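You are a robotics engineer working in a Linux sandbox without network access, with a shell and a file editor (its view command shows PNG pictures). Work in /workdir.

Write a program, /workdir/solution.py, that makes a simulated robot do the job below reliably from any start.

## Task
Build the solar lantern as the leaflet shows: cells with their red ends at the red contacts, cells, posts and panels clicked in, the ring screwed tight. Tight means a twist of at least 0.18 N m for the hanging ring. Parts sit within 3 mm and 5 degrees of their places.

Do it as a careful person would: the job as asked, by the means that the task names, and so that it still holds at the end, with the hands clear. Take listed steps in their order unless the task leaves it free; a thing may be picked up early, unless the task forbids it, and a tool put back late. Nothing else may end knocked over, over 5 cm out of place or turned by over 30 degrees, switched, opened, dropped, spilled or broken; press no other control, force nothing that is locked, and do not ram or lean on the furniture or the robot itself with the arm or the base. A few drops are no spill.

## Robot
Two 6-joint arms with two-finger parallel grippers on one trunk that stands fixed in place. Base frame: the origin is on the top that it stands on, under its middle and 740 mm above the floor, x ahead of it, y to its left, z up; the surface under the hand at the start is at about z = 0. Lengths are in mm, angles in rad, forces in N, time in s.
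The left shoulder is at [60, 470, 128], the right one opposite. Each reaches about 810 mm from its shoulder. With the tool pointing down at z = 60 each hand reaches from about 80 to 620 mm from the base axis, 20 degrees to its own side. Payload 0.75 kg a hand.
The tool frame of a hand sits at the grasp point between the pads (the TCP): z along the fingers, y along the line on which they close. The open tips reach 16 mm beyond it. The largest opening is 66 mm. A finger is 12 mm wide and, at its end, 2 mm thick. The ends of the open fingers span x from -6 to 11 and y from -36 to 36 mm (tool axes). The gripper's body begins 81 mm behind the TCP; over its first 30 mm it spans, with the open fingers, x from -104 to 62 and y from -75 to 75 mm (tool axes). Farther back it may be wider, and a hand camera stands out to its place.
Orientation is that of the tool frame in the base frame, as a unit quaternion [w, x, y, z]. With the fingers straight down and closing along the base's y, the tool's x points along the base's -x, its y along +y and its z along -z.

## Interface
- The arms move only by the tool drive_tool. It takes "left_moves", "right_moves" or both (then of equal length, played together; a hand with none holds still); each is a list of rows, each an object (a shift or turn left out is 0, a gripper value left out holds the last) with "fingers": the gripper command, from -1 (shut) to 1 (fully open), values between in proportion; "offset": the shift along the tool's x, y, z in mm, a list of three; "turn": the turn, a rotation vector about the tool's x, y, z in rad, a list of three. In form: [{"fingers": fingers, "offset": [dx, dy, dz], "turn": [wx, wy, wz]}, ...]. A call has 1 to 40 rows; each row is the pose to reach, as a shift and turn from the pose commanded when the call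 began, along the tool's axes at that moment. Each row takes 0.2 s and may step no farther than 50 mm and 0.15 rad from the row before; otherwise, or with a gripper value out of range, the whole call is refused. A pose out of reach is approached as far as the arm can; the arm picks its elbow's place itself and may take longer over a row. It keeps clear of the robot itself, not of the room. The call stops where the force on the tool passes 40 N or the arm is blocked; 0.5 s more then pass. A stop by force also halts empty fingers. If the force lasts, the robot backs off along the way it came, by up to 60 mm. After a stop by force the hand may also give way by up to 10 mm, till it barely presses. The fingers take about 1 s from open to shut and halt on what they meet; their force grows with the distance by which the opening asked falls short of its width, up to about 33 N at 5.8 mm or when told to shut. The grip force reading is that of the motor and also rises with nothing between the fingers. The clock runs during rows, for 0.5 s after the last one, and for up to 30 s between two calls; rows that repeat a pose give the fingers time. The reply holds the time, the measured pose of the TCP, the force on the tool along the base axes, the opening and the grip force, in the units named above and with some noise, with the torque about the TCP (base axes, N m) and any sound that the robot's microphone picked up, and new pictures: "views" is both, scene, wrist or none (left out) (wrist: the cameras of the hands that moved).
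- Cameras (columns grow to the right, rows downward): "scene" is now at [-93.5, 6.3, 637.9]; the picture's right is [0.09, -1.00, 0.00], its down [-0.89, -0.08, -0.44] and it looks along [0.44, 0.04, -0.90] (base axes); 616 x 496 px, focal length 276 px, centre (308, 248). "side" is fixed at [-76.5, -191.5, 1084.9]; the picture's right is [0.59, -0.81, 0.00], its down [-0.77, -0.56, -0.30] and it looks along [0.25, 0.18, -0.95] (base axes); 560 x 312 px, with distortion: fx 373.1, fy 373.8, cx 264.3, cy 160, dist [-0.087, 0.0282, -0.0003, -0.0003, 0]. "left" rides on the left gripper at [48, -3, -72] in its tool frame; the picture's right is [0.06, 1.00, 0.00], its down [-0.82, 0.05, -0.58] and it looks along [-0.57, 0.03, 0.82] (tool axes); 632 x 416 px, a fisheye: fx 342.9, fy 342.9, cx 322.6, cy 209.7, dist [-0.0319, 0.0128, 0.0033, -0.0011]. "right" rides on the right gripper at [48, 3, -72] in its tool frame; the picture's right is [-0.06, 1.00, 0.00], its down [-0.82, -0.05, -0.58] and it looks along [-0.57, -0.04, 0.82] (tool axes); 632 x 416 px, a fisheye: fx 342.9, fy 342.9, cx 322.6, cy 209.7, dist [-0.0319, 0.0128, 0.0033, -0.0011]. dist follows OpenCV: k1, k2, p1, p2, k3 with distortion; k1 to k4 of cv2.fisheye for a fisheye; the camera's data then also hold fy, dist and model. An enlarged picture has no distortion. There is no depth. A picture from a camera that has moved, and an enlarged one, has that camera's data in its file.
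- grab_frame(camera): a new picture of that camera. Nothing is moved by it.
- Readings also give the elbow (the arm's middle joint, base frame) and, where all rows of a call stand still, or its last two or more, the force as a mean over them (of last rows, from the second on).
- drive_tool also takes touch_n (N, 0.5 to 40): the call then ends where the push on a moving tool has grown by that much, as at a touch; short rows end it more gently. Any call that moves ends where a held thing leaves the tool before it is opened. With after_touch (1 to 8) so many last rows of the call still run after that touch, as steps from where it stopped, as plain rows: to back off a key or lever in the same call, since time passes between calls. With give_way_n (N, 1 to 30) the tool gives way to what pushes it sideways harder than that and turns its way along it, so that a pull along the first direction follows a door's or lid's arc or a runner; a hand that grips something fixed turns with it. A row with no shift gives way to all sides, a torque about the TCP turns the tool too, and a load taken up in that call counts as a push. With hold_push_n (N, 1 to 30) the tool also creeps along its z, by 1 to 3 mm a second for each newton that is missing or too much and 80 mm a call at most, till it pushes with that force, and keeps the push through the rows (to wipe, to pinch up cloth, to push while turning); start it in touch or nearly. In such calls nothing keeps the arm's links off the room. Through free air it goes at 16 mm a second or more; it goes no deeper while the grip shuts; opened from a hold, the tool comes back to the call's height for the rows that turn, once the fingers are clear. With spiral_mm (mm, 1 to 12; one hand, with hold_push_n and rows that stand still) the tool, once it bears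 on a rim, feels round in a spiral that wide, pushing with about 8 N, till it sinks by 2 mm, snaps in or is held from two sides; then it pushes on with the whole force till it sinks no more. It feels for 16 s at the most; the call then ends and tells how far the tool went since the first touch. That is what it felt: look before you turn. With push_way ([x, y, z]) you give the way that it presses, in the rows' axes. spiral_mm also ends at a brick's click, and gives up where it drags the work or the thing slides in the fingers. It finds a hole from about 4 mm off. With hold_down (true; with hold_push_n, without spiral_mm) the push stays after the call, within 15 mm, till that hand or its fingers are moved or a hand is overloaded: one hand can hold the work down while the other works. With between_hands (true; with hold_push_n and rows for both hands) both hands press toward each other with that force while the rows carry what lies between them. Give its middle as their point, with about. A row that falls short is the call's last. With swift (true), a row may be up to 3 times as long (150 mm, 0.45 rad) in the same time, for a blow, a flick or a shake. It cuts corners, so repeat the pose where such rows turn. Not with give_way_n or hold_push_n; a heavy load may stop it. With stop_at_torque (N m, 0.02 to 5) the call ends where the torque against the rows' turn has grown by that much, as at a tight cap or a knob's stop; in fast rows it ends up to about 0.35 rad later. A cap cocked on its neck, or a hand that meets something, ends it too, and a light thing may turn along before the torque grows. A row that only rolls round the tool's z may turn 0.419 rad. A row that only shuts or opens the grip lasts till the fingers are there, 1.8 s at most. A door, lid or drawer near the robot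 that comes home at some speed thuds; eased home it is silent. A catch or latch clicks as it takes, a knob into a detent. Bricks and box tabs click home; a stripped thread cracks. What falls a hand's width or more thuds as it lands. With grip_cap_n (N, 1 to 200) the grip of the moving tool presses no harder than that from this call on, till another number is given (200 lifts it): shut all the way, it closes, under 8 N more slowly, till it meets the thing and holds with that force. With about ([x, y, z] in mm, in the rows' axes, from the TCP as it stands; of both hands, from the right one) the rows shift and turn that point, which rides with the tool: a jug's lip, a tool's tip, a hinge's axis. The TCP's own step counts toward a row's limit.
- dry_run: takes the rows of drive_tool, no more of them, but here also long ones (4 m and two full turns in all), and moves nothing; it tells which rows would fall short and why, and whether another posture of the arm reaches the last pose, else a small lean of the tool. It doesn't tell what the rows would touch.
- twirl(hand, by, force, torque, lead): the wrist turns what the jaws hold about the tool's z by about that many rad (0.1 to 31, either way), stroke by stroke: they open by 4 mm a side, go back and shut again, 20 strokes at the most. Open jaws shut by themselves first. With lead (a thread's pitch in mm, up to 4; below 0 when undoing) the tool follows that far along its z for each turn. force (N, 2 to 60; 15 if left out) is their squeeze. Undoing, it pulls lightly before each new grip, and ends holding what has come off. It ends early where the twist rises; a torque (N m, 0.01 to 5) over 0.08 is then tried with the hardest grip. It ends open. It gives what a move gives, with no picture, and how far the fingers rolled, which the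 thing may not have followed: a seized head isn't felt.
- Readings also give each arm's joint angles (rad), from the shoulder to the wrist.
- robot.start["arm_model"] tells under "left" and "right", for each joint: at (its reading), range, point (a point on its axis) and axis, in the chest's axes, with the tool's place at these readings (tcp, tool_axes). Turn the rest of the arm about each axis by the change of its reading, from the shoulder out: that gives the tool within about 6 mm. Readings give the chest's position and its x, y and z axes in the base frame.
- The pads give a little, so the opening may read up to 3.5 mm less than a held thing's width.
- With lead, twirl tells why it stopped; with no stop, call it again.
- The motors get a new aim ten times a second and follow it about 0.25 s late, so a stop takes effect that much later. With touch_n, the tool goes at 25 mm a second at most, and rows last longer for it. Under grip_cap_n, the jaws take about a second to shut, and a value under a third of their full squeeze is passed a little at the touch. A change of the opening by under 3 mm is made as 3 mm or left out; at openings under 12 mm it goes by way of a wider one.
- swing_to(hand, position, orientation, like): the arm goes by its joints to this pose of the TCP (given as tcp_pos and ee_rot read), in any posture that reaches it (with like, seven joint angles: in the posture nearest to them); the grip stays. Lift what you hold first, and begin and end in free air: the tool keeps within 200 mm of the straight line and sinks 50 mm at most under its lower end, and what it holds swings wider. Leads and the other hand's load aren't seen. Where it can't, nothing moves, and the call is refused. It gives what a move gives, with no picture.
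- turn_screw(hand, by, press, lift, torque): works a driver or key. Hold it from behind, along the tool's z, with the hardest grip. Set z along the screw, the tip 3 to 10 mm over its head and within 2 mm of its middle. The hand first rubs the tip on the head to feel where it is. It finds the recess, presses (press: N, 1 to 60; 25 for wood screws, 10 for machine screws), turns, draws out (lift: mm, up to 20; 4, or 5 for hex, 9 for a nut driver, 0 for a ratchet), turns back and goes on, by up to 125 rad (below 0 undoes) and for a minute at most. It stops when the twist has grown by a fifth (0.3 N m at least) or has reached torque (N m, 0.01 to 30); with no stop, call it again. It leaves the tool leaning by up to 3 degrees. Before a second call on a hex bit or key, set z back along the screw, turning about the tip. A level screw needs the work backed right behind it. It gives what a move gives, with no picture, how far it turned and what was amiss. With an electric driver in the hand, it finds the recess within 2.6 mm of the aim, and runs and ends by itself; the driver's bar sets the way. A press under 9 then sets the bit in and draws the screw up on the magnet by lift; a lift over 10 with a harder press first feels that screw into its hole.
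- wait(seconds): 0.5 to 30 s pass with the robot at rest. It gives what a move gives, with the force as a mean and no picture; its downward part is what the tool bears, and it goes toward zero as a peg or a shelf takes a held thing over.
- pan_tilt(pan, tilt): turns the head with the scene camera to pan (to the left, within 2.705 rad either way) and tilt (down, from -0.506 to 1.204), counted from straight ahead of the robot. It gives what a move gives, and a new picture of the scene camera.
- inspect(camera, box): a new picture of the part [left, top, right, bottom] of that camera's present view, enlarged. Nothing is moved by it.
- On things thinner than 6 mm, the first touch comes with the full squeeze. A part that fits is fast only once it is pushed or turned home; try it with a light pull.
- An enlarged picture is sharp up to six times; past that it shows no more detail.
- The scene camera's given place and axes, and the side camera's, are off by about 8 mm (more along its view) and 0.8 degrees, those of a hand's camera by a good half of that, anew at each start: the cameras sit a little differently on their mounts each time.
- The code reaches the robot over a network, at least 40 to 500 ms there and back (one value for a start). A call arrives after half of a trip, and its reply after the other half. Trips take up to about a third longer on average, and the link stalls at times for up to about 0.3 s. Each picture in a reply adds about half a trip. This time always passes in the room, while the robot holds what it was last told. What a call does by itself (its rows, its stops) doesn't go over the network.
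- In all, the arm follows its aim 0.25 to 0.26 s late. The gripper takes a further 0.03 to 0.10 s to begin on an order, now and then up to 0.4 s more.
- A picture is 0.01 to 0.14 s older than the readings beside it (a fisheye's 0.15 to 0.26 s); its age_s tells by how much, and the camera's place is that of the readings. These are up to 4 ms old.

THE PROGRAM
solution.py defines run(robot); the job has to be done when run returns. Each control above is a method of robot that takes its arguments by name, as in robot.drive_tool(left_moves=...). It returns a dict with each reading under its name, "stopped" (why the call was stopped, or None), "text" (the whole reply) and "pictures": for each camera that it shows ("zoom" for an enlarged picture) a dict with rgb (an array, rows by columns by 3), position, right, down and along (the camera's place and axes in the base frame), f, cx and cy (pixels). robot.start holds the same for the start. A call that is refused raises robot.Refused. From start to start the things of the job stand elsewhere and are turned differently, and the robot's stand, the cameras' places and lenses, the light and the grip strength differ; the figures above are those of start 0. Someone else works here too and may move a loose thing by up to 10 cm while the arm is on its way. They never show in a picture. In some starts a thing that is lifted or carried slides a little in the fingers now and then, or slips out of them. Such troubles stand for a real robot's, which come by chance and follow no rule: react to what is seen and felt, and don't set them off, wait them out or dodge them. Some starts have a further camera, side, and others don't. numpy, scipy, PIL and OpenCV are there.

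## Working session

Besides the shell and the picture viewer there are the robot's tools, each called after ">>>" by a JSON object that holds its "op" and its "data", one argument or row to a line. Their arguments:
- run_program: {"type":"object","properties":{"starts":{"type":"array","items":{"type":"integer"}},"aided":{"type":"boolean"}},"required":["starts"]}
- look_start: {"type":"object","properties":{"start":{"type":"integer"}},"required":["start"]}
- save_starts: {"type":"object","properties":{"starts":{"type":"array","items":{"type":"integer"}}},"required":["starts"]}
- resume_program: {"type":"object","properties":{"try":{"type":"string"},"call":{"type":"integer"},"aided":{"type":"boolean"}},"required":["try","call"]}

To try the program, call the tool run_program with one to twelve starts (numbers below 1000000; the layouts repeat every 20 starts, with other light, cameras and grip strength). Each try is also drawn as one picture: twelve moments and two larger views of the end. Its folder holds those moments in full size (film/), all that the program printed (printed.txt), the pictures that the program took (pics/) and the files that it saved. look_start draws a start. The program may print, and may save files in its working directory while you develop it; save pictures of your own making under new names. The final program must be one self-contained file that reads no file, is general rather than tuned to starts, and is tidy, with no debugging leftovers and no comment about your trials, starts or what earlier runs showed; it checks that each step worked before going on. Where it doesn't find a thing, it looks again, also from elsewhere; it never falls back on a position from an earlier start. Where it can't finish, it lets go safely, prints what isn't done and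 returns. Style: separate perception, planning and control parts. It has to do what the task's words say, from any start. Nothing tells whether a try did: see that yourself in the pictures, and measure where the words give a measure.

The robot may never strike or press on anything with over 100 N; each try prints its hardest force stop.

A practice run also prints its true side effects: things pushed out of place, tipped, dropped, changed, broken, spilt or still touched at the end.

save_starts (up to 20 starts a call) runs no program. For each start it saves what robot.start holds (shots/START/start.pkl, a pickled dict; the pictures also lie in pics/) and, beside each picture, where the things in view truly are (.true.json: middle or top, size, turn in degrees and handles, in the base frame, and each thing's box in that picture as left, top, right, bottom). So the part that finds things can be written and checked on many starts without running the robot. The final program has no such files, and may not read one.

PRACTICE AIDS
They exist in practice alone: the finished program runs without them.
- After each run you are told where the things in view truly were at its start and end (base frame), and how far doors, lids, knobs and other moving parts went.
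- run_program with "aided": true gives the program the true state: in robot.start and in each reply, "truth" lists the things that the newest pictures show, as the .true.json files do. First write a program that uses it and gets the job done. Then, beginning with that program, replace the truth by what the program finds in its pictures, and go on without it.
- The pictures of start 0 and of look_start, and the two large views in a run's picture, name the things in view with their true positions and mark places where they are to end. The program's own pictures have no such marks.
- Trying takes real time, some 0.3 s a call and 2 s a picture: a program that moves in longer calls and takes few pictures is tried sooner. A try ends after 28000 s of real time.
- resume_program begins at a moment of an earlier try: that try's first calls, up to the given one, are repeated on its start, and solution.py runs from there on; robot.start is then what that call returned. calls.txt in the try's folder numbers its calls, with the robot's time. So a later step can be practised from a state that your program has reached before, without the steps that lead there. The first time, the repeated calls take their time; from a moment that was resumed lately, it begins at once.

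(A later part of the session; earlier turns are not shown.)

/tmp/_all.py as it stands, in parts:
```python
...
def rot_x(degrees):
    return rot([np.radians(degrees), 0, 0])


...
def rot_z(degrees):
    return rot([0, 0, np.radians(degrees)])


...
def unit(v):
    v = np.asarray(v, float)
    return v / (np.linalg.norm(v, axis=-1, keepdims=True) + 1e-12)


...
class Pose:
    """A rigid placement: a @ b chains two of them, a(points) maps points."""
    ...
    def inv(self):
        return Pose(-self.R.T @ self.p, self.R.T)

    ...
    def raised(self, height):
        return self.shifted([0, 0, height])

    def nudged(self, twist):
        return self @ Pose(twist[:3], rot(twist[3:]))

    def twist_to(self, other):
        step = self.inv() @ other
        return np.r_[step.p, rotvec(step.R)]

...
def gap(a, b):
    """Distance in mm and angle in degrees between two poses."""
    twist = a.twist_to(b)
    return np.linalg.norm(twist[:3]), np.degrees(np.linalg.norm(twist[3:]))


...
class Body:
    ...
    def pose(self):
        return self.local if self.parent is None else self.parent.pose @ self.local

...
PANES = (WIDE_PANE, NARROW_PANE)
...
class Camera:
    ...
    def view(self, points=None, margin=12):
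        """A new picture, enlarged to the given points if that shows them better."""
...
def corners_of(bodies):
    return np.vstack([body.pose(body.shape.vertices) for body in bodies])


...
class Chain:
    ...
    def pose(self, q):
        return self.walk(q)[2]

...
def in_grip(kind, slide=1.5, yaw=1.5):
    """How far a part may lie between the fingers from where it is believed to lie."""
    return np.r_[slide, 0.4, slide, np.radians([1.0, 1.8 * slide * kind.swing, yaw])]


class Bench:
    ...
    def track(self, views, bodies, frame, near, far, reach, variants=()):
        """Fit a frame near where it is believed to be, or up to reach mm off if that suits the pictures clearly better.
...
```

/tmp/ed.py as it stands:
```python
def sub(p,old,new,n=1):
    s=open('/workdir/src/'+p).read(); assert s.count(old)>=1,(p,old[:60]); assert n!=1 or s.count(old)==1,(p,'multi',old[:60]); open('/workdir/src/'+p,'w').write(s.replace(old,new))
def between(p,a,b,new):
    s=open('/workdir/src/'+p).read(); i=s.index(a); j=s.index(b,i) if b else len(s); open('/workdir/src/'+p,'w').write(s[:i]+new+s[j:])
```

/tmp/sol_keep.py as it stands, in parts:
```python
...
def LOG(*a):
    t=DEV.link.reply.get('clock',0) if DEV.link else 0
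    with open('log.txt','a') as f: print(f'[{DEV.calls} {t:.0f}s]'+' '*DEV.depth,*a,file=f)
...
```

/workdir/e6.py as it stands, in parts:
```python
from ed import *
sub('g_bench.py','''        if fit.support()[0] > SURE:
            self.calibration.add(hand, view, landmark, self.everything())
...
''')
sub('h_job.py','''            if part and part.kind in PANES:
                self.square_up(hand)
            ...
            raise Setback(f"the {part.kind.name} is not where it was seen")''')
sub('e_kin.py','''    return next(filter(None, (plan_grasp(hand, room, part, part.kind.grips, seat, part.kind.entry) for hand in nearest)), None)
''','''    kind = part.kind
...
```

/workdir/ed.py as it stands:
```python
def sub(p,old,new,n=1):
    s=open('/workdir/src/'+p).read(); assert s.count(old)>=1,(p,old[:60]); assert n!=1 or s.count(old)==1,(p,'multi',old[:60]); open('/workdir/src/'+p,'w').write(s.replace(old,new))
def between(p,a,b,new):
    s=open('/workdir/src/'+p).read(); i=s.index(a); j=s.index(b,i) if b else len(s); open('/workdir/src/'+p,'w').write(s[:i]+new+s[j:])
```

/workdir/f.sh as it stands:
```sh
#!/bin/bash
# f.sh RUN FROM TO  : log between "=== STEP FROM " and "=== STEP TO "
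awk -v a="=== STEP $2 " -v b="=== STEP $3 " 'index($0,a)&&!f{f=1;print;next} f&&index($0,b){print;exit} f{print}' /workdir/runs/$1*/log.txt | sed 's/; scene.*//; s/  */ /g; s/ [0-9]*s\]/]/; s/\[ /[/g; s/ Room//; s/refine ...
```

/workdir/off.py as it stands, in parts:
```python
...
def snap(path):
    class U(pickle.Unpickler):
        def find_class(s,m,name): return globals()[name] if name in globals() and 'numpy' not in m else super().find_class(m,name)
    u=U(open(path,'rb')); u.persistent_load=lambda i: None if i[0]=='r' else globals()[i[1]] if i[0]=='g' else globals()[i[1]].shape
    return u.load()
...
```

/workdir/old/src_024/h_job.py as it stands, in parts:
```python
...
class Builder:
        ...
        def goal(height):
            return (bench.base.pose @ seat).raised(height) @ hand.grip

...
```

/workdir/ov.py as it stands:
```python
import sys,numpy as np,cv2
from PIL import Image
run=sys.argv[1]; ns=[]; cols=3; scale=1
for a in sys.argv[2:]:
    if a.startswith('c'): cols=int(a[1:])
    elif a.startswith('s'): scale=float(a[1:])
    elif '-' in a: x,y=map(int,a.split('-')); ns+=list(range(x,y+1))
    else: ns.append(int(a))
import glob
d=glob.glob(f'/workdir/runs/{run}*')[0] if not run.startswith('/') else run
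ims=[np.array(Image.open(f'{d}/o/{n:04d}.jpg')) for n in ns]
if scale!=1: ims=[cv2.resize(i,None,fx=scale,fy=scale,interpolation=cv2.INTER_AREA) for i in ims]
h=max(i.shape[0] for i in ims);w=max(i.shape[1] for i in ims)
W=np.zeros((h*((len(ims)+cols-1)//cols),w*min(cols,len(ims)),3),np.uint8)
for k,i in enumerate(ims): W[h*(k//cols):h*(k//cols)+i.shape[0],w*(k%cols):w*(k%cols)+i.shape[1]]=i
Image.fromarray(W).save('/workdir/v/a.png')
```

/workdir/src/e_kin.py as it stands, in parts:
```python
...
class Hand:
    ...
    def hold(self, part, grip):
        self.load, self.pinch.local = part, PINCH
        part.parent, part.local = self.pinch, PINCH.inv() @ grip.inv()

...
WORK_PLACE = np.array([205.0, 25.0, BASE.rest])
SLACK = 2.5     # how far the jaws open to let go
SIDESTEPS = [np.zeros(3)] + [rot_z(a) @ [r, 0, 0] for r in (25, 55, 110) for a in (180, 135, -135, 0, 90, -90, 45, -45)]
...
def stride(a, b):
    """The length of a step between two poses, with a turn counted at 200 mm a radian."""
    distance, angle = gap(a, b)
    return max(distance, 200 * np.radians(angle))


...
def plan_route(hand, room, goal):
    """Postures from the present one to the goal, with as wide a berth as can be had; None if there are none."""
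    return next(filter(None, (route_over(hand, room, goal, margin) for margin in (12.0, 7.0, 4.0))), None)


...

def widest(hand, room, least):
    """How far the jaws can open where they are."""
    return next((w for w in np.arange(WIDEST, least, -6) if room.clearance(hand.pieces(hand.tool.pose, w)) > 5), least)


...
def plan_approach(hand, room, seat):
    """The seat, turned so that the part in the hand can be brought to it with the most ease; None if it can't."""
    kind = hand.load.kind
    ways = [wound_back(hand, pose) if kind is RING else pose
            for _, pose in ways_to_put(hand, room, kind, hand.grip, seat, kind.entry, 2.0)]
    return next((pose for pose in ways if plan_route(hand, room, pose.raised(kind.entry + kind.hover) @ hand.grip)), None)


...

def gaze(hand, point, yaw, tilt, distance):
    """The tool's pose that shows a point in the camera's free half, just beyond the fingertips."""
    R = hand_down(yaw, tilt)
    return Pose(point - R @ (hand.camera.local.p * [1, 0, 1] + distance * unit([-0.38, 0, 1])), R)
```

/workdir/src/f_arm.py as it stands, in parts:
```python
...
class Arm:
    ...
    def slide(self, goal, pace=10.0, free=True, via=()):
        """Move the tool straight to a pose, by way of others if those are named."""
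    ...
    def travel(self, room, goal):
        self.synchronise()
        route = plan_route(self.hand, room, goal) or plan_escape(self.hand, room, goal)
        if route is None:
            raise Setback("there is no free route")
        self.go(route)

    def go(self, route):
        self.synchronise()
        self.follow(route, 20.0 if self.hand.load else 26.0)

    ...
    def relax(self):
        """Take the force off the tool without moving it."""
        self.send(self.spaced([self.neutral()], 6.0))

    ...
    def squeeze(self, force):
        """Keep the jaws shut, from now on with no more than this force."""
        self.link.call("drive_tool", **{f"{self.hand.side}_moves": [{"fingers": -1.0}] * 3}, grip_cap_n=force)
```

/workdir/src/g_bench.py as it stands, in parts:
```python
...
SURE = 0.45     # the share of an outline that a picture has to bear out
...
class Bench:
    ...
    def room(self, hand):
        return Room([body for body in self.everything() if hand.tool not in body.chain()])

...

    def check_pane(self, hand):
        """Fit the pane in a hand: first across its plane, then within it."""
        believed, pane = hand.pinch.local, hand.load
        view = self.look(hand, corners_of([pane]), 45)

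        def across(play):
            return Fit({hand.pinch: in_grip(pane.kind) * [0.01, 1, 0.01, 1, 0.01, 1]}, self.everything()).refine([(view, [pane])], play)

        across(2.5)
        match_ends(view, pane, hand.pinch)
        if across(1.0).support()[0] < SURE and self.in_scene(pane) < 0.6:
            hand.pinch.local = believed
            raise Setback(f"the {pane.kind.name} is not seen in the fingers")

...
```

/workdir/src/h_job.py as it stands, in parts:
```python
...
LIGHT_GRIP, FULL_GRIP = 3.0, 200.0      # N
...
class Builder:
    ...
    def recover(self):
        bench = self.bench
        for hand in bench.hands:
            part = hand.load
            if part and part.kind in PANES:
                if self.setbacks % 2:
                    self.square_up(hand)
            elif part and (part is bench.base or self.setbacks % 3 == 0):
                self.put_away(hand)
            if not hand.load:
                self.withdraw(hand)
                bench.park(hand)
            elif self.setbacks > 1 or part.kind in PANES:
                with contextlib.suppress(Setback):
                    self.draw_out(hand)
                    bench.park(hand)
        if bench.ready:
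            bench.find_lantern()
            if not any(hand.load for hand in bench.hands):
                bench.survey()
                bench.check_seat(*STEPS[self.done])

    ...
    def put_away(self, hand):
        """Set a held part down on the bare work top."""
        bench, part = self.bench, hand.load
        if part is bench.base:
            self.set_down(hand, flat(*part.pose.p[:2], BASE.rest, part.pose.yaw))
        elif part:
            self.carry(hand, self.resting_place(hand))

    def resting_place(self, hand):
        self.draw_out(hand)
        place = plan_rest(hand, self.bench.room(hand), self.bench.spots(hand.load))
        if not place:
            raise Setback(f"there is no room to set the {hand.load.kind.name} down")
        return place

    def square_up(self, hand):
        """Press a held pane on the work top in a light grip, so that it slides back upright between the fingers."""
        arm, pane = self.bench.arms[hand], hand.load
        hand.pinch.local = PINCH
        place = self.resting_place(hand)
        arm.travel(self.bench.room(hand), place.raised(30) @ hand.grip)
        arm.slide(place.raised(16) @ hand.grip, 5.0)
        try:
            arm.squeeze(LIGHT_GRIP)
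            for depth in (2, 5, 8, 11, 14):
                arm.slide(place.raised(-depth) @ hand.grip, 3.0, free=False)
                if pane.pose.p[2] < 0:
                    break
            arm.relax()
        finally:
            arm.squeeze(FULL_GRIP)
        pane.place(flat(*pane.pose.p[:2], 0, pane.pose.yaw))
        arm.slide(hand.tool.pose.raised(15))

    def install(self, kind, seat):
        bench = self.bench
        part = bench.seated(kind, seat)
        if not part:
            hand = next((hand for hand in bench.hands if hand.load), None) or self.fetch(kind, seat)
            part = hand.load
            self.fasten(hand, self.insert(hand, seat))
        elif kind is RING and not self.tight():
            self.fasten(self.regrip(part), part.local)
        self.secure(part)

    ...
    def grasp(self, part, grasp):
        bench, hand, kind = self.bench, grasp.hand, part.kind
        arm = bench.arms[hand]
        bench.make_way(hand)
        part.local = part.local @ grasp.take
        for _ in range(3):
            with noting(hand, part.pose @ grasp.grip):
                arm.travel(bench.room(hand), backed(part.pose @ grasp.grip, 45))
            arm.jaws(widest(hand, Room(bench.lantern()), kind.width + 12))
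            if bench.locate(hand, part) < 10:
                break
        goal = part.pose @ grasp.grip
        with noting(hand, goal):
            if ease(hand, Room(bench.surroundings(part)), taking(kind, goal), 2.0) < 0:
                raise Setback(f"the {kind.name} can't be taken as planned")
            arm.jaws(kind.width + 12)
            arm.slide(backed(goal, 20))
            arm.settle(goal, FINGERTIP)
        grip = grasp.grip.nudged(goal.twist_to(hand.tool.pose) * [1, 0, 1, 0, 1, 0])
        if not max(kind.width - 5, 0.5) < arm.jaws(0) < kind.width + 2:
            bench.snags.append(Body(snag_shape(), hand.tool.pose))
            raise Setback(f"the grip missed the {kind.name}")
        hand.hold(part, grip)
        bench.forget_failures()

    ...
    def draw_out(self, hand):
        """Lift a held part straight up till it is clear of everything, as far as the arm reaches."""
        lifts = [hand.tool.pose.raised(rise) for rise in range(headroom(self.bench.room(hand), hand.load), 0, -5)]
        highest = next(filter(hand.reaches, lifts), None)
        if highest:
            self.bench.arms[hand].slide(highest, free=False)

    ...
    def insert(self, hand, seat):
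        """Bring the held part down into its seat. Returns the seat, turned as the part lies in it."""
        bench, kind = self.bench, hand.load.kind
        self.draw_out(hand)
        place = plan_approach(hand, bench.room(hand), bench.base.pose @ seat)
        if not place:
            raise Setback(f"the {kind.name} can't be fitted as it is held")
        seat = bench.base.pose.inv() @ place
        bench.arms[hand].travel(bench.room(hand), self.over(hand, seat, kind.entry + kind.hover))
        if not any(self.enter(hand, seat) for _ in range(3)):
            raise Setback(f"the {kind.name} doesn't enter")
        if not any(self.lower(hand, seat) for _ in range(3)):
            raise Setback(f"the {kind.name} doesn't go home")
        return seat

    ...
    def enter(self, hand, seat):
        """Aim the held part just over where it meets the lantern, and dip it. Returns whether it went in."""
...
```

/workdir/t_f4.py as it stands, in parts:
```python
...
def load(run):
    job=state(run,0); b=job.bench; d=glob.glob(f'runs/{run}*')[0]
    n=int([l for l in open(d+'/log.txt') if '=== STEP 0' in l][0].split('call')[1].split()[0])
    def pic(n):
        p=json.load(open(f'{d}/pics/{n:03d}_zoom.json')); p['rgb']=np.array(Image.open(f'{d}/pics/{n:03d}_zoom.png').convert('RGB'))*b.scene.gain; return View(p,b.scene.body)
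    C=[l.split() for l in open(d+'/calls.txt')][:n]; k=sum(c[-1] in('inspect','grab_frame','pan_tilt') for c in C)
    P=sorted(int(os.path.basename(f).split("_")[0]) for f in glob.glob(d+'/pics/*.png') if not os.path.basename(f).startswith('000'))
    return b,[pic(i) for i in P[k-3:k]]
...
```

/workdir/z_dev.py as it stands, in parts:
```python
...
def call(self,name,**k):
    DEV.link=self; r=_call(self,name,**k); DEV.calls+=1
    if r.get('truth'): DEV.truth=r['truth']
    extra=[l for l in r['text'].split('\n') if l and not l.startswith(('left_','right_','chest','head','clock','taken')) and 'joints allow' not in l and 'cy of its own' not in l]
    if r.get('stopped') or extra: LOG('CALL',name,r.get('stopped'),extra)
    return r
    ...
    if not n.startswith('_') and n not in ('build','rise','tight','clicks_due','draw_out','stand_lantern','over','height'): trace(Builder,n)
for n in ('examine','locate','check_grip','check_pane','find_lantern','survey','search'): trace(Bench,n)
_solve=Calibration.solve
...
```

```bash
cd /workdir && W=170 ./f.sh 050_start101 9r1 9r4 'XXXX' | head -100
```

```text
[546] === STEP 9r1 call 546
[546] > recover
[546] > square_up left
[546] > resting_place left
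[546] < resting_place (90.0,-80.0,0.0 y103.9 l0.0) 
[547] < travel (88.2,-72.9,115.5 y103.9 l177.0) miss [-2.7 0.64 -1.81][0.06 0.03 0.04] F[0.8 0.5 2.6] w1.8 load(76.6,-139.1,27.4 y-179.0 l0.2)
[548] < slide (88.2,-72.9,101.5 y103.9 l177.0) 5.00 miss [-0.47 1.05 -0.72][0.28 0.03 -0.3 ] F[0. -3.1 5.6] w1.8 load(76.4,-136.8,14.5 y-179.4 l0.1)
[550] < slide (88.2,-72.9,83.5 y103.9 l177.0) 3.00 miss [-0.71 -0.25 4.42][-0.18 0.13 -0.14] F[-0.5 -0.9 7.1] w2.8 load(78.4,-137.7,1.7 y-179.2 l0.4)
[551] < slide (88.2,-72.9,80.5 y103.9 l177.0) 3.00 miss [-0.8 -0.25 4.32][-0.21 0.13 -0.15] F[-0.5 -0.6 8.1] w2.8 load(78.4,-137.8,-1.4 y-179.2 l0.4)
[552] < relax F[0.1 0.1 -1.3] w2.8 load(77.6,-137.5,-2.0 y-179.2 l0.2)
[554] < slide (87.5,-72.6,99.4 y103.8 l177.0) miss [0.07 -0.31 3.93][-0.32 0.03 0.05] F[0.2 0.9 -4. ] w1.8 load(78.2,-137.6,18.2 y-179.2 l0.5)
[556] < travel (340.0,423.1,240.0 y170.5 l180.0) miss [0.34 0.58 0.52][0.03 -0.09 -0.18] F[5.9 -0.4 2.9] w1.8
[556] > withdraw right
[556] > find_lantern
[557] track deck [1] 0.89/736 | 0.89/737 | 0.89/736 => -0.4 0.2 0.2 |-0.0 0.0 0.1
[557] === STEP 9 call 557 real 372 setbacks 1
[557] > install wide pane (0.0,36.0,39.0 y0.0 l0.0)
[557] > insert left (0.0,36.0,39.0 y0.0 l0.0)
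[558] < travel (239.5,42.0,224.6 y103.1 l177.3) miss [0.03 0.07 -0.41][0.17 0.28 0.38] F[-3.5 10.4 -6. ] w1.8 load(-0.8,35.6,138.6 y-179.6 l0.3)
[558] > enter left (0.0,36.0,39.0 y180.0 l0.0)
[558] > size_up left (0.0,36.0,39.0 y180.0 l0.0)
[559] > check_pane left
[561] R [2] wide pane 0.72/151 ; pinch -0.0 1.2 -0.0 |0.8 0.0 0.8
[561] ends 1.7 0.0 2.0 |-0.0 0.5 -0.0
[561] R [3] wide pane 0.74/163 ; pinch -0.0 0.3 0.0 |0.2 0.0 -0.1
[562] < travel (238.2,40.1,226.7 y103.8 l176.7) miss [1.06 0. -0.24][0.03 0.12 -0.27] F[6.1 -10.2 4.5] w1.8 load(-0.3,36.7,138.7 y179.7 l0.1)
[565] R [4, 5] deck 0.80/217, post 0.72/202, post 0.91/150, post 0.91/320, post 0.88/122, wide pane 0.01/2 ; base -0.0 0.0 -0.3 |0.0 0.3 -0.1
[566] < slide (236.5,41.9,222.1 y103.7 l175.4) miss [-0.1 0.78 -0.35][-0.12 -0.09 0. ] F[5.2 -11.2 4.1] w1.8 load(-1.3,35.5,134.7 y-180.0 l1.5)
[567] < dip (237.3,40.0,211.3 y103.7 l176.7) 7 miss [-0.34 -0.18 7.3 ]  F[-0.7 -1.2 2.7] w1.8 load(-0.5,34.9,131.3 y180.0 l1.2)
[570] R [6, 7] deck 0.77/212, post 0.68/218, post 0.93/149, post 0.89/237, post 0.89/126, wide pane 0.12/19 ; base 0.5 -0.4 -0.1 |0.0 0.2 0.0
[571] < dip (237.0,39.5,211.5 y103.7 l176.7) 3.50 miss [-0.04 0.75 3.34]  F[-0.9 1.4 1.1] w1.8 load(-1.3,35.4,127.3 y-180.0 l0.7)
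[572] < dip (237.0,39.5,211.5 y103.7 l176.7) -4.50 miss [-0.05 0.56 -4.93]  F[-1.3 1.6 1.6] w1.8 load(-1.0,35.3,119.1 y-180.0 l0.3)
[572] < enter True 
[572] > lower left (0.0,36.0,39.0 y180.0 l0.0)
[573] < slide (237.8,39.5,199.5 y103.7 l176.7) miss [-0.32 0.28 0.71][0.05 -0.07 0.02] F[4.4 -10.7 3.8] w1.8 load(-0.7,35.9,112.7 y-180.0 l0.1)
[574] < slide (237.8,39.5,176.5 y103.7 l176.7) miss [0.55 -2.99 8.23][-1.35 -0.57 -0.04] F[-0.4 -1.4 10.2] w1.8 load(5.0,36.2,97.4 y180.0 l1.5)
[574] ! lower the wide pane sticks
[574] ! insert the wide pane sticks
[574] ! install the wide pane sticks
[574] === STEP 9r2 call 574
[574] > recover
[575] CALL drive_tool None ['heard: pop, pop']
[575] < slide (238.4,36.5,224.7 y103.7 l175.2) miss [0.49 -0.1 -2.22][0.2 0.06 0.03] F[-3.3 8.6 -5.2] w1.8 load(4.7,36.7,135.2 y180.0 l1.3)
[576] < travel (340.0,423.1,240.0 y170.5 l180.0) miss [0.03 -0.94 0.41][-0.01 0.05 -0.05] F[6. -1.4 2.7] w1.8
[576] > withdraw right
[576] > find_lantern
[577] track deck [8] 0.89/727 | 0.89/729 | 0.89/729 => -0.3 0.3 0.2 |0.1 0.1 0.5
[577] === STEP 9 call 577 real 396 setbacks 2
[577] > install wide pane (0.0,36.0,39.0 y0.0 l0.0)
[577] > insert left (0.0,36.0,39.0 y0.0 l0.0)
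[578] < travel (237.9,40.0,226.7 y104.2 l176.7) miss [0.57 0.19 -0.58][0.05 -0. 0.03] F[-3.2 10.2 -4. ] w1.8 load(-0.6,36.7,138.4 y-180.0 l0.1)
[578] > enter left (-0.0,36.0,39.0 y180.0 l0.0)
[578] > size_up left (-0.0,36.0,39.0 y180.0 l0.0)
[579] > check_pane left
[581] R [9] wide pane 0.44/100 ; pinch -0.0 0.3 -0.0 |0.1 0.0 -0.5
[581] ends 6.3 0.0 -0.5 |-0.0 -0.2 0.0
[581] R [10] wide pane 0.43/108 ; pinch -0.0 -0.1 0.0 |-0.1 -0.0 0.1
[582] R [11] wide pane 0.07/21 
[582] ! check_pane the wide pane is not seen in the fingers
[582] ! size_up the wide pane is not seen in the fingers
[582] ! enter the wide pane is not seen in the fingers
[582] ! insert the wide pane is not seen in the fingers
[582] ! install the wide pane is not seen in the fingers
[582] === STEP 9r3 call 582
[582] > recover
[582] > square_up left
[582] > resting_place left
[582] < resting_place (90.0,-80.0,0.0 y104.4 l0.0) 
[583] < travel (88.4,-73.0,114.4 y104.4 l177.0) miss [-3.05 0.38 -1.11][0.03 -0.08 -0.02] F[0.4 -2.7 3. ] w1.8 load(75.8,-140.1,28.2 y-179.2 l0.3)
[584] < slide (88.4,-73.0,100.4 y104.4 l177.0) 5.00 miss [-0.41 0.19 0.16][0.37 -0.07 0.07] F[-0.1 -1.4 3. ] w1.8 load(76.2,-137.5,15.5 y-179.1 l0.1)
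[586] < slide (88.4,-73.0,82.4 y104.4 l177.0) 3.00 miss [0.36 -1.3 4.12][-0.44 -0.11 -0.17] F[-1.6 -3.9 6.8] w2.8 load(79.1,-137.4,1.6 y-179.3 l0.7)
[587] < slide (88.4,-73.0,79.4 y104.4 l177.0) 3.00 miss [0.16 -0. 1.51][-0.34 -0.08 0.1 ] F[0.7 -5.7 6.4] w2.8 load(77.6,-137.2,-4.1 y-179.0 l0.6)
[588] < relax F[0. -9.7 0.7] w2.8 load(77.3,-137.3,-4.2 y-179.1 l0.6)
[590] < slide (88.5,-72.7,95.8 y104.5 l176.8) miss [0.06 0.39 0.2 ][0.11 0.1 0.08] F[-0.2 -0.7 -4.2] w1.8 load(76.6,-137.2,14.5 y-179.0 l0.2)
[592] < travel (340.0,423.1,240.0 y170.5 l180.0) miss [0.74 -0.62 1.71][0.02 -0.02 -0.39] F[5.3 -1.5 3.5] w1.8
[592] > withdraw right
[592] > find_lantern
[593] track deck [12] 0.89/727 | 0.89/726 | 0.89/727 => -0.1 -0.0 0.2 |0.0 0.0 0.0
[593] === STEP 9 call 593 real 419 setbacks 3
[593] > install wide pane (0.0,36.0,39.0 y0.0 l0.0)
[593] > insert left (0.0,36.0,39.0 y0.0 l0.0)
[594] < travel (239.0,42.4,221.3 y103.5 l177.1) miss [1.32 -0.08 -0.34][0.04 0.16 0.29] F[-3.1 8.7 -4.8] w1.8 load(-0.3,37.2,138.6 y-179.7 l0.2)
[594] > enter left (-0.0,36.0,39.0 y180.0 l0.0)
[594] > size_up left (-0.0,36.0,39.0 y180.0 l0.0)
[595] > check_pane left
[597] R [13] wide pane 0.39/84 ; pinch 0.0 0.4 -0.0 |-0.1 0.0 0.4
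[597] ends 1.2 -0.0 -0.0 |0.0 0.0 0.0
[597] R [14] wide pane 0.38/86 ; pinch 0.0 0.1 -0.0 |0.1 0.0 0.1
[598] R [15] wide pane 0.07/22 
[598] ! check_pane the wide pane is not seen in the fingers
[598] ! size_up the wide pane is not seen in the fingers
[598] ! enter the wide pane is not seen in the fingers
[598] ! insert the wide pane is not seen in the fingers
[598] ! install the wide pane is not seen in the fingers
[598] === STEP 9r4 call 598
```

```bash
cd /workdir && python3 ov.py 050_start101 2 5 7 9 11 13 15 c4 s0.75
```

```text
(no output)
```

View /workdir/v/a.png

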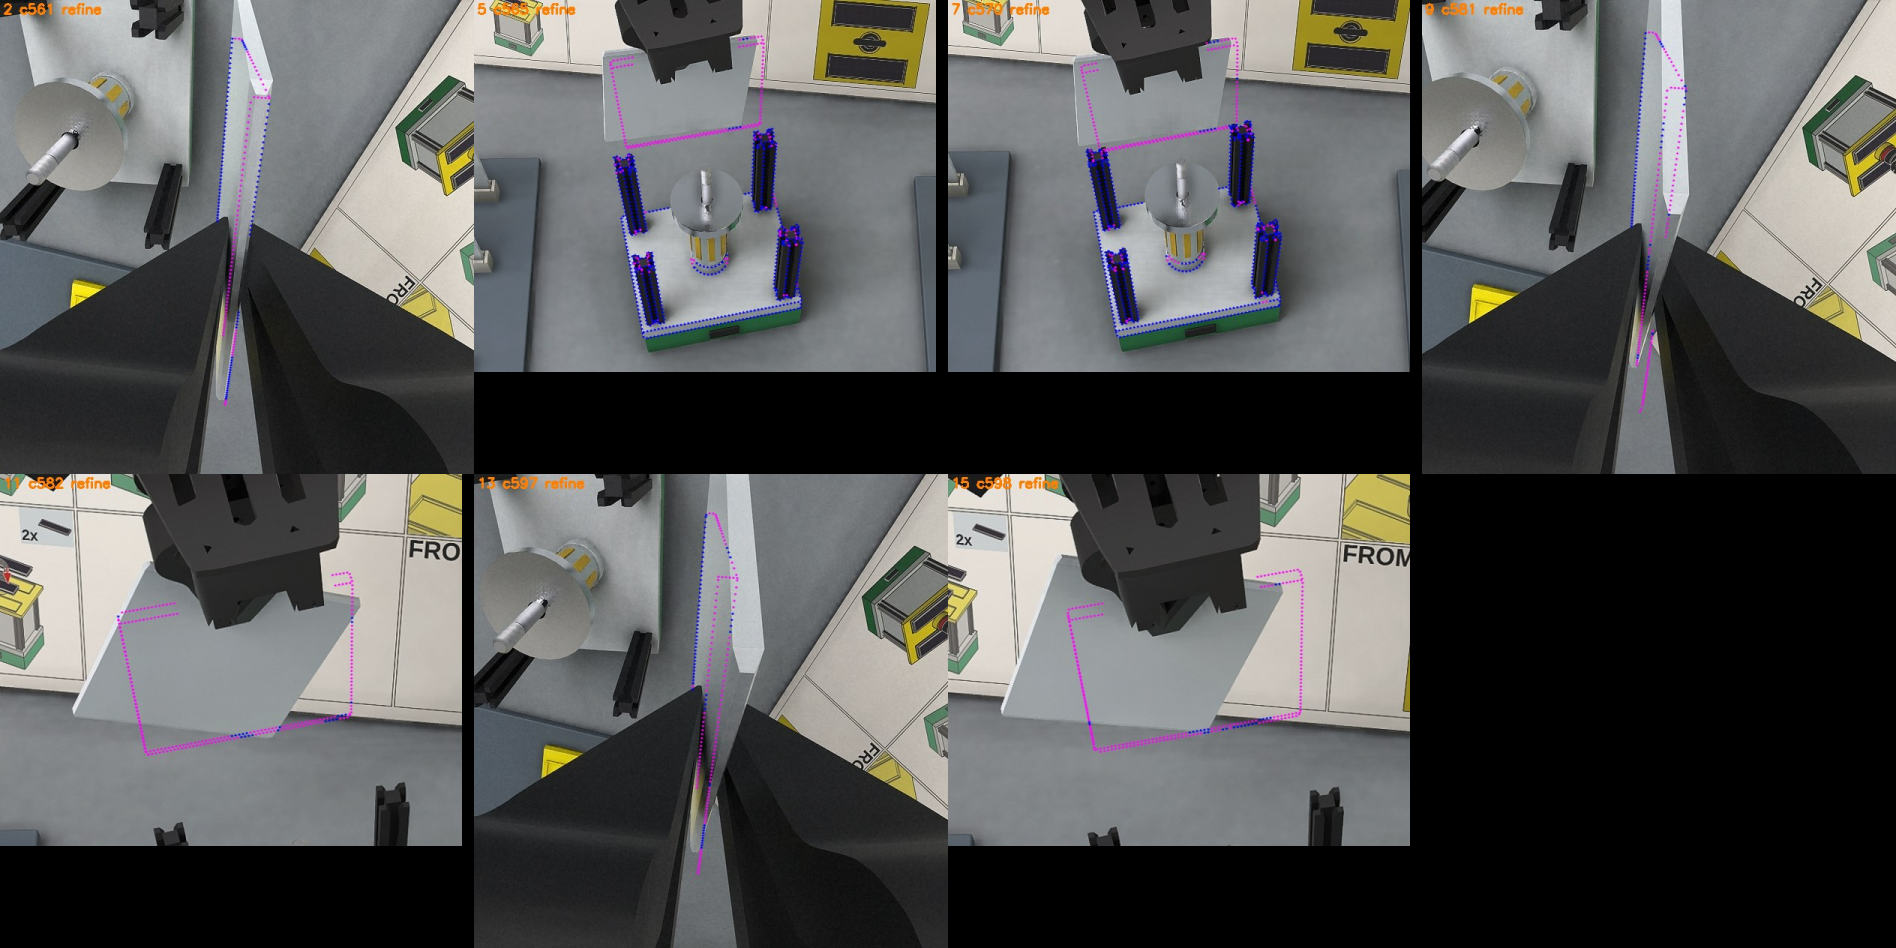

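```bash
cd /workdir && cat > t_face.py <<'EOF'
exec(open('/workdir/off.py').read()); LOG=lambda *a:None
import time
rng=np.random.default_rng(1)
def face(b,hand,view):
    pane=hand.load; inplane=np.array([1,.01,1,.01,1,.01])
    swings=[(hand.pinch,np.radians([0,0,0,0,a,0])) for a in range(-35,36,5) if a]
    return b.track([view],[pane],hand.pinch,in_grip(pane.kind)*inplane,in_grip(pane.kind,8)*inplane,20,swings)
for run in sorted(glob.glob('runs/049_*')):
    seen=set()
    for f in sorted(glob.glob(run+'/k/*_ends.pkl')):
        n=int(os.path.basename(f)[:4]); s=[g for g in sorted(glob.glob(run+'/k/*_sight.pkl')) if n<int(os.path.basename(g)[:4])<n+8]
        if not s: continue
        b,sights,play,free=snap(s[0]); hand=next(h for h in b.hands if h.load); pane=hand.load; view=sights[1][0]
        ang=np.degrees(np.arcsin(abs(unit(pane.pose.inv()(view.camera.pose.p)-[0,0,41])[1])))
        true=hand.pinch.local; t=time.time(); sh=face(b,hand,view); d0=true.twist_to(hand.pinch.local); out=''
        for i in range(2):
            p=np.r_[rng.uniform(-8,8),0,rng.uniform(-12,3),0,rng.uniform(-.4,.4),0]
            hand.pinch.local=true.nudged(p); s2=face(b,hand,view); d=true.twist_to(hand.pinch.local)
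            out+=f' | {s2:.2f} {d[0]:5.1f} {d[2]:5.1f} {np.degrees(d[4]):5.1f}'
        print(run[-3:],n,pane.kind.name[0],f'{ang:3.0f}',f'{sh:.2f} {d0[0]:5.1f} {d0[2]:5.1f} {np.degrees(d0[4]):5.1f}',out,f'{time.time()-t:.0f}s',flush=True)
EOF
timeout 570 python3 t_face.py
```

```text
100 590 w  36 0.85   0.6  -0.4  -0.5  | 0.85   0.7  -0.6  -0.5 | 0.85   0.8  -0.9  -0.5 1s
100 626 w  29 0.55   0.4   0.5   0.2  | 0.68   4.1  -2.4  -0.1 | 0.57   0.2   1.1   0.2 2s
100 664 n  12 0.89   0.1  -0.5  -0.6  | 0.86  -0.9  -1.1  -1.3 | 0.89  -2.7  -7.4  -0.8 1s
100 700 n   2 0.66   0.3  -0.2   0.8  | 0.76  -4.7  -8.1  11.5 | 0.70  -4.7  -4.1  20.3 1s
101 501 w  35 0.82   0.9   3.5   4.7  | 0.79   2.6   2.7   4.4 | 0.83   1.2   5.9   4.7 1s
101 517 w  36 0.79   2.4   6.2   8.7  | 0.78   2.3   5.8   8.7 | 0.79   2.4   6.0   8.7 1s
101 533 w  36 0.71   2.9   6.8   9.7  | 0.71   2.8   6.8   9.7 | 0.71   2.8   6.7   9.7 1s
101 577 w  36 0.78   0.8  -1.1  -0.3  | 0.79   1.0  -2.2  -0.3 | 0.75   0.8  -2.9   0.0 1s
102 510 w  34 0.79   0.4  -0.2  -0.6  | 0.81  -1.6  -1.0   0.2 | 0.80   0.5  -0.4  -0.6 1s
102 549 w  27 0.61   0.7   0.1  -0.8  | 0.58   1.0   0.0  -0.9 | 0.56   3.0   1.5  -1.4 2s
102 586 n   9 0.73   0.3   0.1   0.7  | 0.77  -3.3  -9.3   2.2 | 0.69   3.0   0.1  -9.2 1s
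102 623 n  19 0.68   0.7   0.3   0.0  | 0.62  -3.9   3.0   3.6 | 0.64   5.0  -6.2  -0.5 1s
103 494 w  37 0.79   1.0  -0.4  -0.6  | 0.79   1.3  -0.8  -0.6 | 0.79   1.2  -0.8  -0.6 1s
103 530 w  30 0.72   1.0  -0.6  -0.5  | 0.72   1.2  -1.0  -0.5 | 0.72   1.1  -1.0  -0.5 2s
103 567 n   2 0.79   0.3   0.3  -0.2  | 0.65   5.4 -10.6  14.6 | 0.78   0.9  -1.4  -6.1 1s
103 604 n   8 0.96   0.9  -0.6   0.7  | 0.95   4.9  -8.0  -0.1 | 0.91   4.3  -6.1   0.3 0s
104 494 w  35 0.83   1.1  -0.2  -0.8  | 0.83   1.4  -0.4  -0.8 | 0.82   1.9  -1.1  -0.9 1s
104 531 w  29 0.69   0.8  -0.1  -0.7  | 0.67   1.1  -0.2  -0.7 | 0.68   1.0  -0.2  -0.7 2s
104 547 w  29 0.69   0.7   0.5  -0.7  | 0.69   0.9   0.5  -0.7 | 0.69   0.8   0.6  -0.7 2s
104 584 n   4 0.77   0.3   2.3 -10.1  | 0.75  -0.8  -2.2 -11.6 | 0.73  -1.7   1.2  -6.9 1s
104 620 n   6 0.89   5.8  -4.3   2.3  | 0.90   6.0  -4.7   2.3 | 0.89   6.4  -5.5   2.2 1s
105 496 w  35 0.76   2.1  -0.6  -0.7  | 0.75   2.5  -1.0  -0.8 | 0.74   1.0  -3.8  -0.4 1s
105 533 w  29 0.52   1.5  -0.9  -0.8  | 0.51   1.9  -1.3  -0.9 | 0.52   1.9  -1.4  -0.9 2s
105 570 n   3 0.81   0.5  -0.0   0.2  | 0.75   3.0  -4.9 -19.7 | 0.83   7.6  -5.8   6.0 1s
105 610 n  12 0.92   1.5  -0.6   0.1  | 0.92   3.8  -4.0  -0.2 | 0.92   4.1  -4.5  -0.3 1s
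107 514 w  36 0.91   0.6   0.3  -0.1  | 0.90   0.8   0.3  -0.2 | 0.91   0.8   0.2  -0.1 1s
107 551 w  30 0.64   0.8   1.6  -0.5  | 0.66   0.8   2.8  -0.5 | 0.71   1.4   1.8  -0.7 2s
107 587 n  11 0.90   1.8   0.2  -0.6  | 0.92   3.1  -1.4  -0.6 | 0.91   4.3  -2.9  -0.9 1s
107 644 n   1 0.81   1.3   0.5  -0.6  | 0.83   4.2   4.1   6.8 | 0.84   0.0  -1.3  -4.1 1s
108 506 w  34 0.86   2.0   0.5  -0.2  | 0.84   2.7   0.9  -0.4 | 0.81   2.8   0.9  -0.4 1s
108 544 w  27 0.57   1.4  -1.2  -1.2  | 0.57   2.6  -1.4  -1.7 | 0.59   1.6  -2.1  -1.3 2s
108 582 n   7 0.77   0.3  -0.5   0.2  | 0.53   6.5  -8.4  13.6 | 0.82   1.7  -0.4   2.7 1s
108 619 n  17 0.86   0.9  -0.7  -0.4  | 0.86   2.1  -2.6  -0.7 | 0.85   2.3  -3.0  -0.6 1s
t97 491 w  36 0.85   0.1   4.8  -0.0  | 0.86   0.4   7.7  -0.1 | 0.85  -0.2   4.6   0.1 1s
t97 576 w  29 0.62   1.6  -0.1  -0.6  | 0.62   2.2   0.0  -0.7 | 0.62   2.1   0.0  -0.7 2s
t97 613 n   0 0.87   0.6   0.1   0.6  | 0.89   4.0   1.9   7.8 | 0.87   9.4  -7.5   6.9 1s
t97 652 n  10 0.91   1.3  -0.6   0.3  | 0.81  -3.7  -1.5   6.5 | 0.89   4.7  -6.1   0.1 1s
t98 500 w  36 0.77   0.8  -1.7  -0.2  | 0.79   1.0  -3.0  -0.2 | 0.78   1.1  -3.1  -0.2 1s
t98 536 w  30 0.57   0.1  -0.8   0.7  | 0.59  -0.2  -1.8   1.1 | 0.57  -0.1  -2.3   1.2 1s
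t98 572 n  13 0.92   1.1  -1.3  -1.3  | 0.90   1.1  -2.4  -1.5 | 0.90   1.1  -2.4  -1.6 1s
t98 620 n   4 0.79  -0.2   0.1  -0.6  | 0.70  -4.0  -7.2 -13.9 | 0.86   1.8  -8.0  -9.9 1s
t99 475 w  38 0.85   1.4   0.5  -0.3  | 0.85   1.8   0.4  -0.4 | 0.85   1.8   0.8  -0.4 1s
t99 512 w  32 0.68   1.6   0.4  -0.5  | 0.67   2.0   0.6  -0.5 | 0.68   1.9   0.4  -0.5 2s
t99 549 n   3 0.74   0.4   0.5   0.3  | 0.79   1.7   6.4   4.7 | 0.65   6.6  -6.7 -21.1 1s
t99 586 n   7 0.91   0.0  -0.5   0.7  | 0.94   2.9  -5.2   0.2 | 0.91   4.8  -2.9  -2.6 1s
```

```bash
cd /workdir && cat > /tmp/p.py <<'EOF'
from ed import *
between('h_job.py','    def square_up(self, hand):','    def install(self','''    def square_up(self, hand):
        """Press a held pane on the work top in a light grip, so that the fingers slide back to where they should hold it."""
        arm, pane = self.bench.arms[hand], hand.load
        place = self.resting_place(hand)
        grips = [Pose(R=R) @ grip for grip in pane.kind.grips for R in pane.kind.alike]
        grip = min(grips, key=lambda grip: stride(grip, hand.grip))
        arm.travel(self.bench.room(hand), place.raised(10) @ hand.grip)
        arm.slide(place.raised(-2) @ hand.grip, free=False)
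        try:
            arm.squeeze(LIGHT_GRIP)
            arm.slide(place.raised(-5) @ grip, 3.0, free=False)
            arm.relax()
        finally:
            arm.squeeze(FULL_GRIP)
        hand.hold(pane, as_gripped(hand, place, grip))
        arm.slide(hand.tool.pose.raised(15))

''')
sub('h_job.py','''        grip = grasp.grip.nudged(goal.twist_to(hand.tool.pose) * [1, 0, 1, 0, 1, 0])
''','''        grip = as_gripped(hand, part.pose, grasp.grip)
''')
sub('e_kin.py','''def widest(hand''','''def as_gripped(hand, place, grip):
    """The grip that a hand gets, from where it is, on a part at some place: the jaws align the part with their faces."""
    return grip.nudged((place @ grip).twist_to(hand.tool.pose) * BETWEEN_JAWS)


def widest(hand''')
sub('e_kin.py','''SLACK = 2.5 ''','''BETWEEN_JAWS = np.array([1, 0, 1, 0, 1, 0])     # the ways in which a held part can slide and swing
SLACK = 2.5 ''')
sub('e_kin.py','''def gaze(hand''','''def plan_show(hand, room, eye):
    """A route that turns the face of a held pane toward a camera, or None."""
    middle = hand.foot * [0, 0.36, 0] + [230, 0, 170]
    facing = rot_z(np.degrees(np.arctan2(*(middle - eye)[1::-1])) - 90)
    for tilt in (25, 10):
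        poses = [Pose(middle, facing @ rot_x(-tilt) @ R) @ Pose(-hand.load.shape.centre) @ hand.grip for R in hand.load.kind.alike]
        for pose in sorted(poses, key=lambda pose: stride(pose, hand.tool.pose)):
            route = plan_route(hand, room, pose)
            if route:
                return route
    return None


def gaze(hand''')
sub('h_job.py','''            if part and part.kind in PANES:
                if self.setbacks % 2:
                    self.square_up(hand)
            elif part and (part is bench.base or self.setbacks % 3 == 0):
                self.put_away(hand)
''','''            if part and (part is bench.base or self.setbacks % 3 == 0):
                (self.square_up if part.kind in PANES else self.put_away)(hand)
''')
sub('h_job.py','''        self.draw_out(hand)
        place = plan_approach(''','''        self.draw_out(hand)
        if kind in PANES:
            bench.show_pane(hand)
        place = plan_approach(''')
sub('h_job.py','''        if not any(self.enter(hand, seat) for _ in range(3)):''','''        if not any(self.enter(hand, seat) for _ in range(1 if kind in PANES else 3)):''')
sub('g_bench.py','''    def check_pane(self, hand):
        """Fit the pane in a hand: first across its plane, then within it."""''','''    def show_pane(self, hand):
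        """Hold a pane's face up to the scene camera, to see whether it has slid or swung in the fingers."""
        believed, pane = hand.pinch.local, hand.load
        route = plan_show(hand, self.room(hand), self.scene.body.pose.p)
        if route:
            self.arms[hand].go(route)
            self.link.call("wait", seconds=0.5)
            near, far = (in_grip(pane.kind, slide) * (BETWEEN_JAWS + 0.01) for slide in (1.5, 8))
            swings = [(hand.pinch, np.radians([0, 0, 0, 0, angle, 0])) for angle in range(-35, 36, 5) if angle]
            share = self.track([self.scene.view(corners_of([pane]), 45)], [pane], hand.pinch, near, far, 25, swings)
            distance, angle = gap(believed, hand.pinch.local)
            if share < SURE or distance < 3 and angle < 2:
                hand.pinch.local = believed

    def check_pane(self, hand):
        """Fit the pane in a hand by that hand's camera: first across its plane, then within it."""''')
sub('g_bench.py','''in_grip(pane.kind) * [0.01, 1, 0.01, 1, 0.01, 1]}''','''in_grip(pane.kind) * (1.01 - BETWEEN_JAWS)}''')
EOF
python3 /tmp/p.py; sed -i "s/'check_grip','check_pane'/'check_grip','show_pane','check_pane'/" z_dev.py; python3 build.py z_dev.py x_job.py STOP=13 049_start101:9
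```

```text
/workdir/runs/049_start101 ['[487 827s] === STEP 9 call 487 real 992 setbacks 0\n', '[563 938s] === STEP 9 call 563 real 1137 setbacks 2\n', '[1127 2240s] end call 1127 real 2145\n']
2838 lines
```

>>> {"op": "resume_program", "data": {
  "try": "049_start101",
  "call": 487,
  "aided": true
}}

```text
start 101: the program ran to its end; ended at 1080 s after 160 calls; force stops 0; side effects: none; picture: runs/051_start101/film.png
truly, at the start (base frame, mm): lantern base middle [227.0, -4.0, 80.0], turned -77.0 degrees; lantern deck middle [105.0, -210.0, 22.0], turned -90.0 degrees; led column middle [255.0, -330.0, 36.0], turned -90.0 degrees; mirror cone middle [195.0, -330.0, 15.0], turned -90.0 degrees; wide frosted pane middle [201.0, 335.0, 50.0], turned -88.0 degrees; narrow frosted pane middle [205.0, 225.0, 50.0], turned -88.0 degrees; wide frosted pane middle [261.0, 337.0, 50.0], turned -88.0 degrees; narrow frosted pane middle [265.0, 227.0, 50.0], turned -88.0 degrees; lantern roof middle [230.0, -210.0, 20.0], turned -90.0 degrees; red seal middle [130.0, -330.0, 12.0], turned -90.0 degrees; lantern cell middle [39.0, 328.0, 20.0], turned -88.0 degrees; lantern cell middle [44.0, 218.0, 20.0], turned -88.0 degrees; corner post middle [118.0, 351.0, 55.0], turned -88.0 degrees; corner post middle [120.0, 301.0, 55.0], turned -88.0 degrees; corner post middle [122.0, 251.0, 55.0], turned -88.0 degrees; corner post middle [124.0, 202.0, 55.0], turned -88.0 degrees
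truly, at the end (base frame, mm): lantern base middle [198.0, 25.0, 80.0], turned -77.0 degrees; lantern deck middle [199.0, 25.0, 38.0], turned 103.0 degrees; led column middle [199.0, 25.0, 80.0], turned 147.0 degrees; mirror cone middle [199.0, 25.0, 115.0], turned 162.0 degrees; wide frosted pane middle [234.0, 33.0, 82.0], turned -77.0 degrees; narrow frosted pane middle [210.0, -20.0, 82.0], turned -167.0 degrees; wide frosted pane middle [164.0, 17.0, 82.0], turned -77.0 degrees; narrow frosted pane middle [189.0, 70.0, 82.0], turned 13.0 degrees; lantern roof middle [230.0, -210.0, 20.0], turned -90.0 degrees; red seal middle [130.0, -330.0, 12.0], turned -90.0 degrees; lantern cell middle [178.0, 21.0, 16.0], turned -77.0 degrees; lantern cell middle [219.0, 30.0, 15.0], turned -78.0 degrees; corner post middle [154.0, 62.0, 78.0], turned -77.0 degrees; corner post middle [224.0, 78.0, 78.0], turned -77.0 degrees; corner post middle [174.0, -28.0, 78.0], turned -167.0 degrees; corner post middle [245.0, -12.0, 78.0], turned -77.0 degrees
done 13 unheard 0
```

```bash
cd /workdir && W=170 ./f.sh 051_start101 9 14 'XXXX' | grep -E 'track|ends|STEP|!| R ' | cut -c1-150; python3 ov.py 051_start101 $(grep -A1 '> show_pane' runs/051*/log.txt | grep -o 'pane \[[0-9]*' | tr -dc '0-9\n') c4 s0.75
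```

```text
[487] === STEP 9 call 487 real 324 setbacks 0
[492] track wide pane [1, 2] 0.98/204 1.00/162 => -2.4 1.2 0.8 |-1.2 0.0 -0.0
[500] track wide pane [3] 0.83/126 | 0.82/126 | 0.83/126 => -0.6 -0.0 0.2 |0.0 2.2 -0.0
[504] R [4] wide pane 0.85/163 ; pinch 0.0 -0.4 0.0 |-0.2 0.0 0.3
[504] ends 0.7 0.0 -1.0 |0.0 2.5 -0.0
[504] R [5] wide pane 0.93/190 ; pinch -0.0 -0.1 0.0 |-0.0 -0.0 -0.3
[508] R [6, 7] deck 0.76/230, post 0.95/160, post 0.91/139, post 0.86/231, post 0.87/117, wide pane 0.09/14 ; base -1.2 0.2 -0.0 |0.0 0.3 0.1
[513] R [8, 9] deck 0.78/235, post 0.90/222, post 0.87/131, post 0.84/196, post 0.91/126, wide pane 0.10/16 ; base 0.1 -0.0 0.2 |0.0 0.3 0.0
[523] R [10, 11] deck 0.78/271, post 0.84/497, post 0.88/151, post 0.79/125, post 0.92/175, wide pane 0.08/6 ; base 1.2 -0.0 0.2 |0.0 0.3 -0.2
[526] === STEP 10 call 526 real 359 setbacks 0
[531] track wide pane [12, 13] 0.86/217 0.96/154 | 0.94/236 0.22/35 | 0.12/29 0.99/156 | 0.90/225 0.22/35 => -0.8 3.3 0.4 |-0.4 0.3 -0.7
[539] track wide pane [14] 0.80/120 | 0.80/119 | 0.80/120 => -2.8 -0.0 -2.1 |0.0 0.3 -0.0
[543] R [15] wide pane 0.89/189 ; pinch -0.0 0.1 -0.0 |-0.0 -0.0 -0.2
[543] ends -1.0 0.0 1.5 |0.0 0.5 0.0
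[543] R [16] wide pane 0.86/173 ; pinch 0.0 0.2 -0.0 |0.1 -0.0 0.1
[547] R [17, 18] deck 0.83/336, post 0.81/108, post 0.93/303, post 0.75/174, post 0.87/391, wide pane 0.67/139 ; base 0.3 0.1 0.0 |0.1 0.3 -0.0
[552] R [19, 20] deck 0.84/343, post 0.79/75, post 0.92/289, post 0.85/191, post 0.85/382, wide pane 0.67/131 ; base -0.1 -0.2 0.5 |0.0 0.3 0.0
[563] R [21, 22] deck 0.87/538, post 0.67/50, post 0.89/143, post 0.49/26, post 0.85/513, wide pane 0.61/33 ; base 0.3 -0.1 0.4 |0.0 0.2 0.2
[566] === STEP 11 call 566 real 399 setbacks 0
[571] track narrow pane [23, 24] 0.99/240 1.00/98 => -1.5 1.7 0.6 |-0.6 -0.1 -0.3
[579] track narrow pane [25] 0.87/112 | 0.87/111 | 0.87/112 => -0.1 0.0 -1.7 |0.0 -0.1 -0.0
[583] R [26] narrow pane 0.85/190 ; pinch -0.0 -0.1 -0.0 |-0.2 -0.0 -0.1
[583] ends -0.8 0.0 -0.5 |-0.0 0.2 0.0
[583] R [27] narrow pane 0.87/193 ; pinch 0.0 0.1 0.0 |0.2 -0.0 0.6
[587] R [28, 29] deck 0.77/169, post 0.93/125, post 0.83/244, post 0.77/312, post 0.87/120, narrow pane 0.94/64 ; base -0.2 0.3 0.6 |0.1 0.1 -0.2
[594] R [30, 31] deck 0.77/202, post 0.88/123, post 0.81/225, post 0.72/290, post 0.89/123, narrow pane 1.00/51 ; base -0.0 -0.2 0.6 |0.1 0.1 0.0
[604] R [32, 33] deck 0.82/345, post 0.90/162, post 0.82/64, post 0.83/460, post 0.85/150, narrow pane 0.33/5 ; base 0.2 -0.4 0.2 |0.2 0.1 0.7
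[607] === STEP 12 call 607 real 442 setbacks 0
[612] track narrow pane [34, 35] 0.99/233 1.00/106 => -1.9 3.8 0.4 |0.9 -0.1 -0.3
[620] track narrow pane [36] 0.89/124 | 0.88/124 | 0.87/122 => -0.0 -0.0 -1.7 |0.0 0.1 -0.0
[624] R [37] narrow pane 0.73/167 ; pinch -0.0 0.3 -0.0 |0.2 -0.0 -0.1
[624] ends -0.5 0.0 -0.5 |0.0 0.5 0.0
[624] R [38] narrow pane 0.72/165 ; pinch 0.0 -0.1 0.0 |-0.0 -0.0 0.0
[628] R [39, 40] deck 0.83/209, post 0.85/218, post 0.88/126, post 0.84/100, post 0.80/371, narrow pane 0.79/75 ; base -0.7 -0.1 0.1 |-0.2 0.2 -0.0
[634] R [41, 42] deck 0.79/209, post 0.78/156, post 0.90/125, post 0.88/103, post 0.78/330, narrow pane 0.68/81 ; base 0.1 -0.1 0.0 |-0.2 0.2 -0.0
[644] R [43, 44] deck 0.81/335, post 0.00/0, post 0.90/149, post 0.84/76, post 0.71/509, narrow pane 0.29/10 ; base -0.1 0.7 0.1 |-0.2 0.2 -0.3
```

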